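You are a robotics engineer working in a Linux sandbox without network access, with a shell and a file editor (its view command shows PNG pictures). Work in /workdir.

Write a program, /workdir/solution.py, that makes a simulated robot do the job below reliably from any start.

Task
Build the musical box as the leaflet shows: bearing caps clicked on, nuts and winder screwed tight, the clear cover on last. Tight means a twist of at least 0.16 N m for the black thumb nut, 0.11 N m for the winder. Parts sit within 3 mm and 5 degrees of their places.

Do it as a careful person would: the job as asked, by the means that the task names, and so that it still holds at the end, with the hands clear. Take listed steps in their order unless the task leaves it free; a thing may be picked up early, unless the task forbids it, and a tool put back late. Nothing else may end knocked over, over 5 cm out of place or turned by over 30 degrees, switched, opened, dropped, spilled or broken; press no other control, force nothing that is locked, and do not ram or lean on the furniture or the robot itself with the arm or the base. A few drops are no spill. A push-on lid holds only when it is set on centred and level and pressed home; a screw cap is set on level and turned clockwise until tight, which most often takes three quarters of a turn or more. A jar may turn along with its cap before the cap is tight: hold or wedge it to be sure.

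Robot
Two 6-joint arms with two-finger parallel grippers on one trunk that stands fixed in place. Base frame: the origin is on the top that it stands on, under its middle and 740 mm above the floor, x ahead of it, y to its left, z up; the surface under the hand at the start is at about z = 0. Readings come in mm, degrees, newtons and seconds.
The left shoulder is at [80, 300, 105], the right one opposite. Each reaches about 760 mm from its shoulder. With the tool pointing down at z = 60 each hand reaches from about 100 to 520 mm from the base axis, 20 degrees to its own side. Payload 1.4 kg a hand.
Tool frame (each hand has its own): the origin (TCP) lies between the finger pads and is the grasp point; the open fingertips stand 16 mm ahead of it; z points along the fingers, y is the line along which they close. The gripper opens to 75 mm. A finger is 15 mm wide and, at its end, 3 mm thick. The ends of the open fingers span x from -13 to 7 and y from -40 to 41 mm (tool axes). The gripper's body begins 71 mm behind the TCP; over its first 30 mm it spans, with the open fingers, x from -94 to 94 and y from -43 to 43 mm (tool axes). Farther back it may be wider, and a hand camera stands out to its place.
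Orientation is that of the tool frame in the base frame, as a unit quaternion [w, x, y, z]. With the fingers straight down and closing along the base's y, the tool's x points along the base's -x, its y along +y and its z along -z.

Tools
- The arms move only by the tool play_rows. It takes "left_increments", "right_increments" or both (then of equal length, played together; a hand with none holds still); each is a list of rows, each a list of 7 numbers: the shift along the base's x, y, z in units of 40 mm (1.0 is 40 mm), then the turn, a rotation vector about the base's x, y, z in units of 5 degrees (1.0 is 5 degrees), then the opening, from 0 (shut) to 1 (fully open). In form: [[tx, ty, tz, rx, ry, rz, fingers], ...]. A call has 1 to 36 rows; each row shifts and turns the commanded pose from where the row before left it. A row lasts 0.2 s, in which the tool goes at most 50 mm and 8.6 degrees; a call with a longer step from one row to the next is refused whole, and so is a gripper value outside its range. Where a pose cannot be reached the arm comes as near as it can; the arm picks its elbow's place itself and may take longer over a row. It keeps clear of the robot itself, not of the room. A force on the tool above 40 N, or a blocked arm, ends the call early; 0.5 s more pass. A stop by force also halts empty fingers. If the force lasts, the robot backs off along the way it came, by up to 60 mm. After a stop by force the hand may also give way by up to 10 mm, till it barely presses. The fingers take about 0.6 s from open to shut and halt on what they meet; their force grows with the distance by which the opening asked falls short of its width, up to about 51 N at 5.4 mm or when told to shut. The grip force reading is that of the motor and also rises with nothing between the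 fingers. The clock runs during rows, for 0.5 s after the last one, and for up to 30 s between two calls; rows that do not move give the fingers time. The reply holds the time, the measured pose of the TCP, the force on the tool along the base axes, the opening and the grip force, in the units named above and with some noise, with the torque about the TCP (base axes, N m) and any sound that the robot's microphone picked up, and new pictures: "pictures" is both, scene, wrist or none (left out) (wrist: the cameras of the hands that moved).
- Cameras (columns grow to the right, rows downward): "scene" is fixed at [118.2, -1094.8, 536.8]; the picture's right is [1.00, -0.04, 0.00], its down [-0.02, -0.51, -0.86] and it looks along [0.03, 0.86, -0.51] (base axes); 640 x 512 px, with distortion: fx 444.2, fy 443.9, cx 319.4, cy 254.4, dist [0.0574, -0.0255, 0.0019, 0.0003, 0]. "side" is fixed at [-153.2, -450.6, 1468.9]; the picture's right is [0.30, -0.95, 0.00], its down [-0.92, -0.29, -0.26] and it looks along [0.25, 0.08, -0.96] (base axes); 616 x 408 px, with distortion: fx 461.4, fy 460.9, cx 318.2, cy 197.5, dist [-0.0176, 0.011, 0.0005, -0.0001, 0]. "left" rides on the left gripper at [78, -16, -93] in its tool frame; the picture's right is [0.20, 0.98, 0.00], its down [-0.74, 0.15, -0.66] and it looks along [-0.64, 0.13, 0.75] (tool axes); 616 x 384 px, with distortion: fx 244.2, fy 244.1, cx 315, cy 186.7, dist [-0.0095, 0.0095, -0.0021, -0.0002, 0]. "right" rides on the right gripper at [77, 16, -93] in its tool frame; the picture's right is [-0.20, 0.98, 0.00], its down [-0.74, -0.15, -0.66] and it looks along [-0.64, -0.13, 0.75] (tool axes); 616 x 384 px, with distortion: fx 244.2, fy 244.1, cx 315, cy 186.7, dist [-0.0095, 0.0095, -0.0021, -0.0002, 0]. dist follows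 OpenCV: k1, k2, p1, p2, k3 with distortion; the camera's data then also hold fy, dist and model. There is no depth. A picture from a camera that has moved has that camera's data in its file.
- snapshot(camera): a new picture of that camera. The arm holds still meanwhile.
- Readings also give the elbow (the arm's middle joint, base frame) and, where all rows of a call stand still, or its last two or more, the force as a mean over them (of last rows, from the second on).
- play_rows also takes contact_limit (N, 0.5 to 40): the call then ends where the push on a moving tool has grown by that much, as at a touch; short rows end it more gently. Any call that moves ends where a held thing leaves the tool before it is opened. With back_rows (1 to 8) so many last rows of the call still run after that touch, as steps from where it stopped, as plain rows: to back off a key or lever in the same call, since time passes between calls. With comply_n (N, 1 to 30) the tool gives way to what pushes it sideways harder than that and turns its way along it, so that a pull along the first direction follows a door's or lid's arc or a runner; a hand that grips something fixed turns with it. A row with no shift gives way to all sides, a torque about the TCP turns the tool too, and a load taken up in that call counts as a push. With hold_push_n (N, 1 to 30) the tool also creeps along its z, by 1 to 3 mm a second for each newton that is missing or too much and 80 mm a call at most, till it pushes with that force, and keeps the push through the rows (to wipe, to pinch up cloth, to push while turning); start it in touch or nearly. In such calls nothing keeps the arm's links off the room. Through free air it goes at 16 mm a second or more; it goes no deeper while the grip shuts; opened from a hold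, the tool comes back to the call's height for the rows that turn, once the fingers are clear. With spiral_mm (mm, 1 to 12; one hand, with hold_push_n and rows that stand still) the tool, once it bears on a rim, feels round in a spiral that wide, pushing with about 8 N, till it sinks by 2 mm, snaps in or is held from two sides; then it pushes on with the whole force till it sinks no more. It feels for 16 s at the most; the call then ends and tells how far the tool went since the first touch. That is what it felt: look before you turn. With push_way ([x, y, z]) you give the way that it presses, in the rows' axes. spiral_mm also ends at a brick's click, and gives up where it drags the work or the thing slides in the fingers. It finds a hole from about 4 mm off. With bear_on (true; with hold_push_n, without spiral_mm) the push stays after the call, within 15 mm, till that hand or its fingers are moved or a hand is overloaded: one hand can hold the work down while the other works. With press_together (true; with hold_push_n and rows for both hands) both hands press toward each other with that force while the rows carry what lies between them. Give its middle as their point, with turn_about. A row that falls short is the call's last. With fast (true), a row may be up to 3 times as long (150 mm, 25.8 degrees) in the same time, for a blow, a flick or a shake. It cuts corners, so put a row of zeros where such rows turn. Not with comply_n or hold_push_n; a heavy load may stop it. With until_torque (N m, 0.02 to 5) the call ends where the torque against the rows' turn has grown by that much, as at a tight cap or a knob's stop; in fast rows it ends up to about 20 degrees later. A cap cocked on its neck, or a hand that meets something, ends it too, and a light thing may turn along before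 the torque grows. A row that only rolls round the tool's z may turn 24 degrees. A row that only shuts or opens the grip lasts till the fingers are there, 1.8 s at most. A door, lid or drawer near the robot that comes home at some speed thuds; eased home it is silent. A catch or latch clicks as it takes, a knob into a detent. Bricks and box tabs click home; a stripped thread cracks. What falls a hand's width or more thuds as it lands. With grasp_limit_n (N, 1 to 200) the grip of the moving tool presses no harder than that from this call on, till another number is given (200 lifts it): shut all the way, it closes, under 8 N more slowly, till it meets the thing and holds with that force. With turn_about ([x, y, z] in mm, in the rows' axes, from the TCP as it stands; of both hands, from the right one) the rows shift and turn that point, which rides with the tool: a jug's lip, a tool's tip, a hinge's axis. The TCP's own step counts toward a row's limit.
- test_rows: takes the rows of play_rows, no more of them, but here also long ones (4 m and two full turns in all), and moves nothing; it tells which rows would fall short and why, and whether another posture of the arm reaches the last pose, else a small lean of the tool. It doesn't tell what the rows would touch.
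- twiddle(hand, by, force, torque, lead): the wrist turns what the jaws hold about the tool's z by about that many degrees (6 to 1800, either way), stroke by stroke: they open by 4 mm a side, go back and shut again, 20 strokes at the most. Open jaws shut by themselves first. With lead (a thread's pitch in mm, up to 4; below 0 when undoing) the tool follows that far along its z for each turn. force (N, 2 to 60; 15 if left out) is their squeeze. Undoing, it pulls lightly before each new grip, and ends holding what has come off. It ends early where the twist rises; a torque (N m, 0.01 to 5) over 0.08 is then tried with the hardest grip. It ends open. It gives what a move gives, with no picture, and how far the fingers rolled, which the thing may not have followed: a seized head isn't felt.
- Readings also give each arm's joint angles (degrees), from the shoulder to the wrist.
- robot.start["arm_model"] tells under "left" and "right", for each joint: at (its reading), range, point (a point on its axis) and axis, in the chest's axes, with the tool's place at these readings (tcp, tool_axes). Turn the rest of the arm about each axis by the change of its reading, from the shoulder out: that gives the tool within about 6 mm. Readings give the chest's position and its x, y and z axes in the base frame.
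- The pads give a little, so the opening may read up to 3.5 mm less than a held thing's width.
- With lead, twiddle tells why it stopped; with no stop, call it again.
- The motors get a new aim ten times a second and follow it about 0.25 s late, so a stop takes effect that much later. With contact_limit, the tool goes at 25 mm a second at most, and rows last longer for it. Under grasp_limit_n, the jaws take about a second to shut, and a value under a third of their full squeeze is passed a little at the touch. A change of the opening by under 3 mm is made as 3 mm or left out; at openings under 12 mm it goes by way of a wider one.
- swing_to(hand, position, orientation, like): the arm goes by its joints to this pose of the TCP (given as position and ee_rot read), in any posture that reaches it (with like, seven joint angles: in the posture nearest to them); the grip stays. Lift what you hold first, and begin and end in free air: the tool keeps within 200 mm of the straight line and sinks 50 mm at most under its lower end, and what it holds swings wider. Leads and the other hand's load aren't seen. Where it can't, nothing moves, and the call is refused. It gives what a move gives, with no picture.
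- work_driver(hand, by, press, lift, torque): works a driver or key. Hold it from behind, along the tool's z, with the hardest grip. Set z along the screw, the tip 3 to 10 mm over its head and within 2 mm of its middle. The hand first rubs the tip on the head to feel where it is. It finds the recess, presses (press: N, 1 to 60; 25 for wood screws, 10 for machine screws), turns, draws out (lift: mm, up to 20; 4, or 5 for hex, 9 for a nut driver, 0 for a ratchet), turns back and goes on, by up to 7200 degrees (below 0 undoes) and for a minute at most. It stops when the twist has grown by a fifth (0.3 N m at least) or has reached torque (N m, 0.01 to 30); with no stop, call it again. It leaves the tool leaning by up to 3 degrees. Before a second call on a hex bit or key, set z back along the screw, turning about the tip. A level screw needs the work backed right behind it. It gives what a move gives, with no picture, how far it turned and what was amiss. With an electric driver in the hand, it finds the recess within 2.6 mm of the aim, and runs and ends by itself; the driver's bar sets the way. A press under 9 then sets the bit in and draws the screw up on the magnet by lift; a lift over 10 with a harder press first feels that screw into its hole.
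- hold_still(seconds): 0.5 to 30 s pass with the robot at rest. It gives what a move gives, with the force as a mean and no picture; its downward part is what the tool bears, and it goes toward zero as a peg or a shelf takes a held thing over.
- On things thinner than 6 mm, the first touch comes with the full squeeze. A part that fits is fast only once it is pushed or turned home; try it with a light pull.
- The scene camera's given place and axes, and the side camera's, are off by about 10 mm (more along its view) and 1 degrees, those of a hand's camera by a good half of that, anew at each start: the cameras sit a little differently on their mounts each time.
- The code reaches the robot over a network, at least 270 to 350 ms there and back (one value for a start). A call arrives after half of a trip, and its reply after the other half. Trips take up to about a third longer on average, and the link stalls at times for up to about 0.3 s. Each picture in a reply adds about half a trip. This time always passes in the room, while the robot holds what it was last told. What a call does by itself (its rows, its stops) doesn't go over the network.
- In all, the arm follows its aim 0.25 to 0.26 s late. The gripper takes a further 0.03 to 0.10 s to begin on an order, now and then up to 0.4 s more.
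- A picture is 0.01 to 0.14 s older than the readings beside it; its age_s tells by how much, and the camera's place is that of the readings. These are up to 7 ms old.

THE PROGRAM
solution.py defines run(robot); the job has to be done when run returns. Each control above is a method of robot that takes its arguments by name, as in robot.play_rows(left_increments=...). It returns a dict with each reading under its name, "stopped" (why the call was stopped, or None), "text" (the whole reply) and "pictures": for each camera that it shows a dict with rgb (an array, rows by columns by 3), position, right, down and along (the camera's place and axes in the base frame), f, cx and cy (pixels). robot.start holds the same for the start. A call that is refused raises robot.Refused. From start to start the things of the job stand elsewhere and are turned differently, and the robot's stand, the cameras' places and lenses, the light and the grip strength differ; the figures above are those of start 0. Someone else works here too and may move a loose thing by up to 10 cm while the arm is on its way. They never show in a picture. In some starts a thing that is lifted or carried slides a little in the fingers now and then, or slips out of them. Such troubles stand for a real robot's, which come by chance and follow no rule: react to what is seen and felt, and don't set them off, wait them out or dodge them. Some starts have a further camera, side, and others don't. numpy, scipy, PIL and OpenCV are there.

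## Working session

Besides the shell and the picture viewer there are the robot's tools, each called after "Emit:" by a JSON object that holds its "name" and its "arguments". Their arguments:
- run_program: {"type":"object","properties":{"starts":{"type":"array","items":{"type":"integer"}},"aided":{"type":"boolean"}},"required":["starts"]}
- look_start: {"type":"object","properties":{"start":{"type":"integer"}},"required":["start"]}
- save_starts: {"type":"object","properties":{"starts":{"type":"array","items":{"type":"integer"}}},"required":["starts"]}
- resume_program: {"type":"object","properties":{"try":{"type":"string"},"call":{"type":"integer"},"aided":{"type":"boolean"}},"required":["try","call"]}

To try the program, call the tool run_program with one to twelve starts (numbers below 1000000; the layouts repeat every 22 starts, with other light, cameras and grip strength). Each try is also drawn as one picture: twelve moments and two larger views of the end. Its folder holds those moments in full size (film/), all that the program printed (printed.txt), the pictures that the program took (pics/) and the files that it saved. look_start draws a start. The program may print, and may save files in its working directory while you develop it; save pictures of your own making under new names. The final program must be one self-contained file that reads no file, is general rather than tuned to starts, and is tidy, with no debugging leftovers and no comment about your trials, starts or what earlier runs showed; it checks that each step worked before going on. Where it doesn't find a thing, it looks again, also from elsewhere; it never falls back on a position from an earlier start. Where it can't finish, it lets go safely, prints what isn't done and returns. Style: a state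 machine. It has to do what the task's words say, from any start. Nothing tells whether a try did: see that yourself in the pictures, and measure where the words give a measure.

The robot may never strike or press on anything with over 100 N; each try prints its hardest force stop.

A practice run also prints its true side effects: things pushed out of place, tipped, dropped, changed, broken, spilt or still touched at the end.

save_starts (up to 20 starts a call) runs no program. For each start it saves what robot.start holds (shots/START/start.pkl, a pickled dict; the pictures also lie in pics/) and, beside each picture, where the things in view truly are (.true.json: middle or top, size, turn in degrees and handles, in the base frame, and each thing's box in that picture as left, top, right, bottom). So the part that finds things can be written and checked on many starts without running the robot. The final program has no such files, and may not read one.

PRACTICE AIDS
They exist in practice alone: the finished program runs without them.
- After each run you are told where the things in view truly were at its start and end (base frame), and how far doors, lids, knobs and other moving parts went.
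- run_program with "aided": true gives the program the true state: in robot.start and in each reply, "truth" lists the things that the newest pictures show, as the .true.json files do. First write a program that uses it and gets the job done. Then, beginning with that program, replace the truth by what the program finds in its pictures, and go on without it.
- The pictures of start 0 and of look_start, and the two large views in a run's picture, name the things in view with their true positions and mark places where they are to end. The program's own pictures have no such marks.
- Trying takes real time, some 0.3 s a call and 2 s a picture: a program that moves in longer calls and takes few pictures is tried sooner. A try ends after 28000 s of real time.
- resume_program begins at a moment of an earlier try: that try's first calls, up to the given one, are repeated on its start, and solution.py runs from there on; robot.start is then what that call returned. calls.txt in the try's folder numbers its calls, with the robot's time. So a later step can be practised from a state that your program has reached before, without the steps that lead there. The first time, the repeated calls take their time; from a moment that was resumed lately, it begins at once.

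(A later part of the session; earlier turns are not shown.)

```bash
cd /workdir && wc -l src/*.py && cat dev.json && cat src/k_job.py
```

```text
   158 src/a_geom.py
    99 src/b_shape.py
   217 src/c_models.py
   270 src/d_vision.py
   227 src/e_belief.py
   151 src/f_arm.py
   443 src/g_plan.py
   386 src/h_find.py
    97 src/i_eyes.py
   302 src/j_hands.py
   323 src/k_job.py
  2673 total
{}


# ---------------------------------------------------------------- the job

SWEEPS = {"right": [polar(azimuth, 140, 170) for azimuth in (-100, -50, 0, 50, 100)] + [polar(azimuth, 330, 135) for azimuth in (70, 40, 5, -35)],
          "left": [polar(azimuth, 190, 170) for azimuth in (45, 85)]}
LARGE, MOST_SETBACKS = ("cover", "comb", "bar", "cylinder", "barrel"), 14
TOLERANCE = np.array([3.0, 3.0, 5.0])

State = enum.Enum("State", "SURVEY CALIBRATE FIND_BASE NEXT_STEP LOCATE SEARCH PLAN GRASP HAND_OVER SET_DOWN INSERT SCREW PRESS VERIFY "
                           "RECOVER FINISH DONE")


def close_up(body):
    """The place before the tool at which a body shows large and whole."""
    return 25, 35 + min(body.shape.radius, 70)


class Progress:
    """How one step of the leaflet has gone so far."""

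    def __init__(self):
        self.setbacks = self.searches = self.detours = self.presses = self.faults = 0
        self.fastened, self.trouble = False, None


class Job:
    """The state machine. Each state is a method that returns the next state; a setback leads to RECOVER."""

    def __init__(self, robot):
        self.belief = belief = Belief()
        self.arms = [Arm(name, robot, belief) for name in ("right", "left")]
        self.eyes = Eyes(belief)
        self.room = Room(belief, self.arms, self.eyes.table)
        self.hands = Hands(belief, self.eyes, self.room)
        belief.base = belief.add("base", BASE)
        self.leaflet, self.comb_rest, self.cylinder_rest = (belief.add(name, LOOKS[name].shape) for name in ("leaflet", "comb rest", "cylinder rest"))
        self.parts = [belief.add(step.name, KINDS[step.name].shape) for step in STEPS]
        self.steps, self.progress, self.calibrated = list(STEPS), Progress(), False
        self.part = self.leg = self.arm = None

    def run(self, state=State.SURVEY):
        while state is not State.DONE:
            try:
                state = getattr(self, state.name.lower())()
            except Exception as trouble:
                self.progress.trouble, state = trouble, State.RECOVER
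                self.progress.setbacks += 1

    @property
    def step(self):
        return self.steps[0]

    # ---- looking round

    def sweep(self, arm, shifted=0):
        """Pictures of the table from an arm's side; each further sweep takes them from other places."""
        self.hands.park(self.room.other(arm))
        pictures, arm.opening = [], 0.0
        for posture in SWEEPS[arm.name]:
            self.hands.move(arm, posture + np.array([-9 * (shifted % 3), 0, 0, 0, 0, 20 * (-1) ** shifted]) * (shifted > 0), look=True)
            pictures.append(self.eyes.look(arm))
        return pictures

    def among_parts(self, places):
        """Which of some places are those where the kit's parts may lie."""
        base = self.belief.base.T
        return self.eyes.table.holds(places) & (places[:, 1] < base[1, 3] + 130) & (places[:, 0] < base[0, 3] + 250)

    def find_parts(self, pictures):
        """Looks for the large things first, as they hide the small ones."""
        self.eyes.find([part for part in self.parts if part.name in LARGE], pictures, self.among_parts)
        comb, cylinder = (next(part.T for part in self.parts if part.name == name) for name in ("comb", "cylinder"))
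        for rest, T, offset in ((self.comb_rest, comb, 20), (self.cylinder_rest, cylinder, 0)):
            if rest.T is None and T is not None:
                self.eyes.try_at(rest, flat(*apply(T, (offset, 0, 0))[:2], 0, bearing(T[:, 0])), pictures)
        self.eyes.find([self.comb_rest, self.cylinder_rest], pictures, self.among_parts)
        self.eyes.find(self.parts, pictures, self.among_parts)

    def survey(self):
        belief, eyes = self.belief, self.eyes
        for arm in self.arms:
            if arm.gap > FULL_GAP - 2:
                belief.see_fingers(arm.picture())
        pictures = [picture for arm in self.arms[::-1] for picture in self.sweep(arm, self.progress.setbacks)]
        eyes.find([belief.base], pictures, lambda places: places[:, 0] > -60)
        if belief.base.T is None:
            raise Setback("the base is not to be seen")
        for picture in pictures:
            eyes.table.note(picture)
        eyes.find([self.leaflet], pictures, lambda places: places[:, 0] > belief.base.T[0, 3] + 200)
        self.find_parts(pictures)
        if self.leaflet.T is None:
            edge = max(apply(body.T, body.shape.corners)[:, 0].max() for body in belief.placed())
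            belief.put(self.leaflet, shift(edge + 15, belief.base.T[1, 3] - 200), ON_TABLE)
        self.leaflet.shape = LEAFLET_WALL
        self.room.fixtures.append((NEIGHBOURS, shift(*belief.base.T[:2, 3])))
        return State.CALIBRATE

    def calibrate(self):
        """Each arm looks at the base with its wrist turned in several ways, which tells how far off its readings are."""
        for arm in self.arms:
            seen = 0
            for y, roll in ((-45, -70), (45, -20), (-45, 30), (45, 75), (0, -45), (0, 50)):
                point = apply(self.belief.base.T, (-10, y * arm.side, 40))
                T = self.room.viewpoint(arm, point, (-20, 100), roll, body=self.belief.base) if seen < 4 else None
                if T is not None:
                    self.hands.aim = (arm, T)
                    picture = self.hands.travel(arm, T)
                    seen += self.eyes.see_base(picture)
                    self.eyes.find([part for part in self.parts if part.name == "cover"], [picture], self.among_parts)
        self.calibrated = True
        return State.NEXT_STEP

    def find_base(self):
        """Looks for the base, which does not show where it was."""
        base, was = self.belief.base, self.belief.base.T
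        pictures = [picture for arm in self.arms if arm.load is None for picture in self.sweep(arm, self.progress.setbacks)]
        self.belief.lose(base)
        self.eyes.find([base], pictures, lambda places: np.linalg.norm(places - base.last, axis=1) < 160)
        if base.T is None:
            self.belief.put(base, was, ON_TABLE)
        self.eyes.misses = 0
        return self.resume()

    # ---- one step of the leaflet

    def next_step(self):
        self.part, self.progress, self.room.margin = None, Progress(), 1.0
        self.room.mishaps.clear()
        return State.LOCATE if self.steps else State.FINISH

    def locate(self):
        """Chooses the part for the step. One that has just been lost is sought first."""
        loose = [part for part in self.parts if part.name == self.step.name and part.seat is None]
        known = [part for part in loose if part.T is not None]
        if self.part is not None and self.part.T is None and self.progress.searches < 2:
            return State.SEARCH
        if self.part not in known or self.progress.setbacks % 4 == 3:
            self.part = next((part for part in known if part is not self.part), (known or loose)[0])
        return State.PLAN if known else State.SEARCH

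    def search(self):
        """Looks for the part round the place where it was lost, or else all over the table and then round where it shows."""
        part, progress, seeker = self.part, self.progress, Seeker(self.room, self.part)
        progress.searches += 1
        if part.last is not None and progress.searches % 2:
            pictures, points = [], seeker.places(part.last[:2] - 220, part.last[:2] + 220, 5)
            for _ in range(2 if progress.searches == 1 else 3):
                self.look_again(part.last * (1, 1, 0), (-10, 125 + min(part.shape.radius, 70)), pictures, 150)
        else:
            pictures = [picture for arm in self.arms for picture in self.sweep(arm, progress.searches)]
            points = seeker.places((-60, -740), (600, 400), 6)
            self.eyes.find(self.parts, pictures, self.among_parts)
            if part.T is not None and part.last is not None:
                self.belief.lose(part)
                return State.SEARCH
        clues, passed = [Clues(self.room, picture, part) for picture in pictures if part.T is None], []
        while part.T is None and len(passed) < 3 and (point := seeker.spot(clues, points, passed)) is not None:
            passed.append(point)
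            self.look_closely(seeker, point, clues)
        self.eyes.find([part], pictures, self.among_parts)
        if part.T is None:
            raise Setback("it is not to be found")
        progress.searches, seen = 0, inv(self.belief.base.T) @ part.T
        if self.begun(seen):
            self.belief.seat(part, seen)
            return self.judge(seen)
        return State.PLAN

    def look_again(self, point, place, pictures, reach):
        """Adds a picture of a point to some others, and measures the things within some reach of it. Tells if it could."""
        picture = self.hands.look_at(point, place, self.part, pictures)
        if picture is not None:
            self.eyes.see_around(picture, point, reach, self.part)
            pictures.append(picture)
        return picture is not None

    def look_closely(self, seeker, point, clues):
        """Looks at a likely point from three sides, and enters the part if it is there."""
        pictures, close = [], []
        while len(pictures) < 3 and self.look_again(point, close_up(self.part), pictures, 40 + seeker.outer):
            close.append(Clues(self.room, pictures[-1], self.part))
            point = seeker.spot(clues + close, voxels(point - 25, point + 25, 2).reshape(-1, 3))
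            if point is None:
                return
        seeker.enter(close if len(close) > 1 else clues + close, point)

    def plan(self):
        part, holder, room = self.part, self.part.holder, self.room
        if holder is None:
            self.leg = first_pick(room, part, self.step)
            if self.leg is None:
                room.margin, self.progress.presses = max(0.0, room.margin - 0.5), 0
                self.belief.lose(part)
                raise Setback("no hand can pick it up")
            return State.GRASP
        self.leg = next(iter(Route(room, part, self.step).legs), None)
        if self.leg is not None:
            return State.INSERT if self.leg.last else State.SET_DOWN
        if holder.grasp not in KINDS[part.name].grips:
            self.leg = meeting(room, holder, part, Grip(inv(part.T), holder.grasp.width))
            if self.leg is not None:
                return State.HAND_OVER
        self.leg, room.margin = way_down(room, part), max(0.0, room.margin - 0.5)
        return State.SET_DOWN

    def grasp(self):
        self.hands.take(self.part, self.leg)
        return State.PLAN

    def hand_over(self):
        self.hands.hand_over(self.part, self.leg)
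        return State.PLAN

    def set_down(self):
        self.hands.set_down(self.part, self.leg)
        self.progress.detours += 1
        if self.progress.detours > 4:
            raise Setback("no hand can take it to its place")
        return State.PLAN

    def insert(self):
        self.arm, self.progress.presses = self.part.holder, 0
        self.arm.clicks = 0
        self.hands.insert(self.part, self.step, self.leg)
        self.progress.fastened = self.step.clicks and self.arm.clicks > 0
        self.hands.lift(self.arm)
        return State.SCREW if self.step.thread else State.PRESS if self.step.catches else State.VERIFY

    def screw(self):
        self.arm = self.hands.screw(self.part, self.step)
        self.progress.fastened = True
        self.hands.lift(self.arm)
        return State.VERIFY

    def press(self):
        self.progress.presses += 1
        self.arm = self.hands.press(self.part, self.step)
        self.progress.fastened |= self.step.clicks and self.arm.clicks > 0
        self.hands.lift(self.arm)
        return State.VERIFY

    def verify(self):
        """Looks, if need be from several sides, where the part sits."""
        part, views = self.part, []
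        seen = self.eyes.inspect(self.eyes.look(self.arm or self.arms[0]), part, views)
        while len(views) < 4 and (seen is None or (self.step.misfit(seen) / TOLERANCE).max() > 0.35 + 0.1 * len(views)):
            picture = self.hands.look_at(apply(self.belief.where(part), part.shape.centre), close_up(part), part, [view[0] for view in views])
            if picture is None:
                break
            seen = self.eyes.inspect(picture, part, views)
        if seen is None and not self.progress.fastened:
            self.belief.lose(part)
            raise Setback("it is not to be seen in its place")
        return self.judge(part.seat if seen is None else seen)

    def begun(self, seen):
        """Whether a part that is seen at some pose on the base has at least begun to go into its seat."""
        return (self.step.misfit(seen) < (4, self.step.entry, 20)).all()

    def judge(self, seen):
        """Ends the step if the part, seen at some pose on the base, sits well and is fast. Else tells what to do about it."""
        part, step, progress = self.part, self.step, self.progress
        presses = KINDS[part.name].presses and progress.presses < 3
        proud = step.clicks or step.catches and step.misfit(seen)[1] > PROUD
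        fast = progress.fastened or not (step.thread or proud and presses)
        well = (step.misfit(seen) / TOLERANCE).max() < min(1.0, (0.6 if presses else 0.8) + 0.1 * progress.faults)
        if fast and well or progress.fastened and progress.faults > 1:
            self.belief.seat(part, step.seat @ turn(2, bearing(seen[:, 0]) - bearing(step.seat[:, 0]) if step.axis is Z else 0))
            self.belief.merge(part)
            self.steps.pop(0)
            return State.NEXT_STEP
        progress.faults += 1
        if progress.fastened and not (step.thread or presses):
            return State.VERIFY
        if progress.fastened or self.begun(seen) and (step.thread or presses):
            self.belief.seat(part, seen)
            return State.SCREW if step.thread else State.PRESS
        self.belief.put(part, self.belief.base.T @ seen, ON_BASE / 4)
        raise Setback("it does not sit in its place")

    # ---- when something goes wrong, and at the end

    def recover(self):
        if self.hands.aim is not None and not isinstance(self.progress.trouble, Slip):
            self.room.mishaps.append(self.hands.aim)
        self.hands.aim = None
        if self.progress.setbacks > MOST_SETBACKS:
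            return State.FINISH
        for arm in self.arms:
            self.hands.back_off(arm)
        return State.FIND_BASE if self.calibrated and self.eyes.misses > 2 else self.resume()

    def resume(self):
        """The state with which the work goes on."""
        if not self.calibrated:
            return State.SURVEY if self.leaflet.shape is LEAFLET else State.CALIBRATE
        if self.part is not None and self.part.seat is not None:
            return State.VERIFY
        return State.PLAN if self.part is not None and self.part.holder else State.LOCATE

    def finish(self):
        """Puts down what a hand still holds, takes both hands away and tells how things stand."""
        for arm in self.arms:
            for action in (self.hands.back_off, self.unload, self.unload, self.hands.park):
                try:
                    action(arm)
                except Exception as trouble:
                    print(f"While the {arm.name} arm got clear: {trouble}.")
        if self.steps:
            print(f"Not done: {', '.join(step.name for step in self.steps)}. Stopped at the {self.step.name}: {self.progress.trouble}.")
        else:
            print("The musical box is built.")
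        return State.DONE

    def unload(self, arm):
        if arm.load is not None:
            self.hands.set_down(arm.load, way_down(self.room, arm.load))


def run(robot):
    Job(robot).run()
```

```bash
cd /workdir && cat src/j_hands.py
```

```text
# ---------------------------------------------------------------- handling

TOUCH, CLICK_FORCES, SNUG, PROUD = 5.0, (14, 25, 37), 0.08, 1.2


class Hands:
    """What the two arms can do with the parts. aim is the arm and the tool's pose of the latest attempt."""

    def __init__(self, belief, eyes, room):
        self.belief, self.eyes, self.room, self.aim, self.hindered = belief, eyes, room, None, False

    def move(self, arm, posture, **options):
        arm.follow(self.room.way(arm, posture), **options)

    def park(self, arm):
        if not arm.at(PARKED):
            self.move(arm, PARKED, rest=0)

    def travel(self, arm, T, alone=True):
        """Takes the tool to T through free air. Returns the picture from there."""
        if alone:
            self.park(self.room.other(arm))
        posture = self.belief.reading_for(arm, T)
        if leeway(posture) < 1:
            raise Shortfall("the arm does not reach there")
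        self.move(arm, posture, look=True)
        return self.eyes.look(arm)

    def look_at(self, point, place, body, earlier):
        """One more picture of a point of a body, from elsewhere than the earlier ones, if it can by the arm that is at work."""
        eyes = [self.belief.camera(picture)[:3, 3] for picture in earlier]
        for arm in sorted(self.room.arms, key=lambda arm: -np.abs(arm.joints - PARKED).max()):
            T = self.room.viewpoint(arm, point, place, 0, eyes, body)
            if T is not None:
                self.aim = (arm, T)
                return self.travel(arm, T)
        return None

    def creep(self, arm, T):
        """Takes the tool straight on to T, where nothing should be in the way. Returns the picture from there."""
        arm.glide(T, 5, contact_limit=TOUCH + 3, look=True)
        return self.eyes.look(arm)

    def lift(self, arm, height=HOVER):
        with contextlib.suppress(Shortfall):
            arm.glide(raised(arm.tool, height), look=True)
        return self.eyes.look(arm)

    @staticmethod
    def align(arm, T, tolerance):
        """Works the joints' friction off, till the pads are in line with T."""
        for _ in range(3):
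            if np.linalg.norm(apply(inv(T) @ arm.tool, PAD)[:2] - PAD[:2]) > tolerance:
                arm.probe(T, 5, contact_limit=3 * TOUCH)

    def close_on(self, arm, body, leg):
        """Shuts the fingers; they draw the body into their middle, and leave it its other offsets."""
        off = twist_of(inv(arm.tool) @ self.belief.where(body) @ leg.twin @ leg.grip.tool)
        arm.grip(0)
        if not arm.holds(leg.grip.width):
            raise Setback("the fingers did not close on it")
        self.belief.put(body, twist(off * (1, 0, 1, 0, 1, 0)) @ inv(leg.grip.tool), IN_HAND, arm)
        arm.load, arm.grasp = body, leg.grip

    @staticmethod
    def let_go(arm, by=7.0):
        arm.load = None
        arm.grip(arm.gap + by, rest=2)

    def take(self, body, leg):
        arm, eyes = leg.arm, self.eyes

        def at(height):
            T = body.T @ leg.twin @ leg.grip.tool
            return shift(*height * way_out(T)) @ T

        self.aim, arm.opening = (arm, at(0)), leg.grip.opening
        picture = self.travel(arm, at(HOVER))
        self.belief.loosen(body, ON_TABLE)
        eyes.watch(picture, body)
        eyes.see_around(picture, apply(at(0), PAD), 70, body)
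        if Bulk(arm, at(0), arm.opening).clearance(self.room.obstacles(body)) < self.room.margin - 1.5:
            raise Setback("there is no room for the fingers")
        tips = apply(at(0), fingertips(arm.opening))
        floor = tips[:, 2].min()
        above = min(HOVER - 8, apply(body.T, body.shape.corners)[:, 2].max() + 5 - floor)
        arm.glide(at(above), look=True)
        eyes.watch(eyes.look(arm), body)
        try:
            self.align(arm, at(above - 1), 1.2)
            if floor < 4.5 and not self.room.ground(tips, body).any():
                self.feel_table(arm, at(-floor - 7))
                eyes.watch(eyes.look(arm), body)
            if arm.probe(at(0), 5, contact_limit=TOUCH) and arm.tool[2, 3] > at(2.5)[2, 3]:
                raise Setback("the fingers met something on their way down")
            for _ in range(2):
                if arm.tool[2, 3] < at(-1.2)[2, 3]:
                    arm.probe(at(0), 5)
            self.close_on(arm, body, leg)
        except Setback:
            self.belief.lose(body)
            raise
        eyes.see_load(self.lift(arm, HOVER if floor < 25 else 1.5 * HOVER), body)

    def feel_table(self, arm, T):
        touched = arm.probe(T, 4, contact_limit=TOUCH, look=True)
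        tip = lowest(arm.tool, fingertips(arm.gap))
        if touched and tip[2] > 5:
            raise Setback("the fingers met something on their way down")
        if touched:
            self.belief.feel(arm, tip, 0)

    def set_down(self, body, leg):
        """Puts the held body on the table. If it touches too early at two places running, it hangs lower than is believed."""
        arm, belief = body.holder, self.belief

        def at(height):
            return raised(leg.release @ inv(body.T), height)

        self.aim = (arm, at(0))
        if self.eyes.see_load(self.travel(arm, at(20)), body) and not self.hindered:
            arm.glide(at(4), 10)
        arm.probe(at(-8), 2, contact_limit=TOUCH - 1)
        off = belief.where(body)[:3, 3] - leg.release[:3, 3]
        self.hindered = off[2] > 3 and not self.hindered
        if self.hindered:
            raise Setback("something is in the way of putting it down")
        belief.put(body, shift(*off[:2]) @ leg.rest, ON_TABLE)
        self.let_go(arm, 11)
        self.eyes.watch(self.lift(arm), body)

    def hand_over(self, body, leg):
        giver, taker, belief = body.holder, leg.arm, self.belief

        def at(back):
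            return belief.where(body) @ leg.twin @ leg.grip.tool @ shift(z=-back)

        self.aim = (giver, leg.release @ inv(body.T))
        self.eyes.see_load(self.travel(*self.aim), body)
        taker.opening = leg.grip.opening
        picture = self.travel(taker, at(STAND_OFF), alone=False)
        held = body.T
        try:
            belief.loosen(body, variance(*[1.5] * 6))
            self.eyes.see_lying(picture, body)
            self.eyes.see_lying(self.creep(taker, at(18)), body)
            self.align(taker, at(16), 0.8)
            taker.glide(at(0), 4, contact_limit=TOUCH)
            self.close_on(taker, body, leg)
        except Setback:
            belief.put(body, held, IN_HAND, giver)
            taker.grip(leg.grip.opening)
            taker.glide(taker.tool @ shift(z=-STAND_OFF))
            raise
        self.let_go(giver)
        giver.glide(giver.tool @ shift(z=-STAND_OFF))
        self.park(giver)
        self.eyes.see_load(self.eyes.look(taker), body)

    def insert(self, body, step, leg):
        """Brings the held body down into its place and lets it go there."""
        arm, belief, eyes = body.holder, self.belief, self.eyes
        seat = inv(belief.base.T) @ leg.rest

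        def at(height, x=0.0, y=step.beside):
            return belief.base.T @ shift(x, y, height) @ seat @ inv(body.T)

        def off():
            return (inv(belief.base.T) @ belief.where(body) - seat)[:3, 3]

        def room_at(height):
            return Bulk(arm, at(height), arm.gap + 5).clearance(self.room.obstacles(), least=2)

        def check(picture):
            return np.array([eyes.see_load(picture, body), eyes.see_base(picture)])

        def sink(height):
            """Goes straight down. Tells if the part was caught before that height."""
            return arm.probe(raised(arm.tool, height - off()[2]), 2.5, contact_limit=TOUCH + 1) and off()[2] > max(height + 2.2, enough)

        self.aim, enough = (arm, at(step.drop)), step.drop + 2.6
        belief.loosen(belief.base, NUDGED)
        seen = check(self.travel(arm, at(step.over)))
        if room_at(step.drop) < self.room.margin - 2.5:
            raise Setback("the hand has no room there")
        self.align(arm, at(step.over - 1), 1.2)
        load_seen, base_seen = seen | check(self.creep(arm, at(step.entry + 5)))
        if not load_seen:
            arm.grasp = Grip(arm.grasp.tool, arm.grasp.width, fitting=False)
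        if not (load_seen and base_seen):
            raise Setback("the way into its place is not to be seen")
        bottom = next((height for height in np.arange(step.drop) if room_at(height) > 0.5), step.drop)
        bottom = bottom if bottom > 6 else -3
        inside = max(bottom, step.entry - 5)
        self.align(arm, at(step.entry + 3), 0.5)
        caught = arm.probe(at(inside), 2, contact_limit=TOUCH + 1) and off()[2] > inside + 2.2
        for x, width in ((1.5, 4), (-1.5, 4), (3, 5), (-3, 5)):
            if caught and step.clicks:
                arm.glide(at(step.entry + 3, x), 4)
                self.align(arm, at(step.entry + 2, x), 0.6)
            elif caught:
                arm.play(rest=2, hold_push_n=TOUCH + 1, spiral_mm=width, push_way=[0, 0, -1])
            caught = off()[2] > max(bottom, 0) + 1.5 and sink(bottom)
            if not caught:
                break
        if off()[2] > enough or np.linalg.norm(off()[:2]) > (2.6 if step.clicks else 5):
            raise Setback("it does not go in")
        if step.clicks:
            self.push_home(arm, step)
            if not arm.clicks and not arm.probe(at(step.entry + 5), 2, contact_limit=2 * TOUCH):
                raise Setback("it does not click")
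        elif step.beside:
            arm.probe(at(off()[2], y=-step.beside), 1, contact_limit=2 * TOUCH)
        elif bottom < 0 and off()[2] > PROUD and not step.thread:
            arm.jiggle(2, 3)
        belief.seat(body, raised(seat, max(0, off()[2])) if step.thread or step.catches else seat)
        self.let_go(arm)

    @staticmethod
    def push_home(arm, step):
        """Pushes down harder and harder, till there is a click."""
        for force in CLICK_FORCES:
            if not arm.clicks:
                arm.probe(raised(arm.tool, -step.drop - 8 - force / 2), 2, contact_limit=force)

    def press(self, body, step):
        """Presses a part that stands proud down with the fingertips."""
        seen, seated = (apply(T, body.shape.corners)[:, 2].max() for T in (body.seat, step.seat))
        self.belief.seat(body, step.seat)
        leg = next(picks(self.room, body, KINDS[body.name].twins, KINDS[body.name].presses), None)
        if leg is None:
            raise Setback("no hand can press it down")
        arm = leg.arm

        def at(height):
            return raised(self.belief.where(body) @ leg.twin @ leg.grip.tool, height)

        self.aim, arm.opening, arm.clicks = (arm, at(0)), leg.grip.opening, 0
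        self.eyes.see_base(self.travel(arm, at(HOVER)))
        arm.glide(at(seen - seated + 8))
        self.align(arm, at(seen - seated + 7), 0.8)
        arm.probe(at(-5), 2, contact_limit=TOUCH)
        if step.clicks:
            self.push_home(arm, step)
        else:
            arm.jiggle(2.5, 6)
        return arm

    def screw(self, body, step):
        """Turns a part down its thread, stroke by stroke, till two slow strokes in a row meet its full twist."""
        belief, thread = self.belief, step.thread
        arm, grip, low, high = self.room.stroke(body, belief.base.T @ step.seat)
        height, yaw = body.seat[2, 3] - step.seat[2, 3], bearing(body.seat[:, 0])

        def at(turned, above):
            return raised(belief.base.T @ step.seat @ turn(2, turned) @ grip.tool, above)

        def swing(start, end, per_row, sinking):
            yaws = np.linspace(start, end, math.ceil(abs(end - start) / per_row + 1e-6) + 1)[1:]
            return [arm.reading_for(at(y, height - sinking * (0.5 + (start - y) / 360 * thread.pitch))) for y in yaws]

        yaw = high - (high - yaw) % thread.period
        self.aim, arm.opening = (arm, at(yaw, height)), grip.opening
        self.eyes.see_base(self.travel(arm, at(yaw, height + HOVER)))
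        self.eyes.see_base(self.creep(arm, at(yaw, height + 13)))
        self.align(arm, at(yaw, height + 12), 0.8)
        arm.glide(at(yaw, height), 5, contact_limit=TOUCH)
        arm.grip(0)
        origin, stops = None, 0
        for _ in range(30):
            if not arm.holds(grip.width):
                raise Setback("the fingers did not close on it")
            stroke = swing(yaw, max(low, yaw - 80), 2.5, True) if stops else swing(yaw, low, 7.5, True)
            stopped = arm.play(stroke, origin=origin, until_torque=thread.torque if stops else SNUG, then=grip.opening)
            reached = high + 20 - (high + 20 - bearing((inv(at(0, 0) @ inv(grip.tool)) @ arm.tool @ inv(grip.tool))[:, 0])) % 360
            height = max(-0.5, height - (yaw - reached) / 360 * thread.pitch)
            body.seat, stops = raised(step.seat @ turn(2, reached), height), stops + 1 if stopped else 0
            if stopped:
                arm.grip(grip.opening)
                if "torque" not in stopped:
                    raise Setback("the hand met something while turning it")
            if stops == 3:
                return arm
            yaw = high - (high - reached) % thread.period
            back = swing(reached, yaw, 22, False)
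            if arm.play(back, 2, origin=None if stopped else stroke[-1], then=0, fast=True):
                raise Setback("the hand met something while turning back")
            origin = back[-1]
        raise Setback("it does not get tight")

    def back_off(self, arm):
        """Gets an arm clear after a setback; it keeps its load, and lets go of anything else."""
        if arm.load is None and arm.opening == 0 and arm.gap > 1.5:
            self.let_go(arm, 12)
        heights = [height for height in (HOVER, HOVER / 2) if self.room.freedom(arm, raised(arm.tool, height)) > 2]
        if heights and (arm.tool[2, 3] < 125 or Bulk(arm, arm.tool, arm.gap, arm.load).clearance(self.room.obstacles()) < 15):
            with contextlib.suppress(Shortfall):
                arm.probe(raised(arm.tool, heights[0]), 8)
        elif arm.load is not None:
            arm.play()
```

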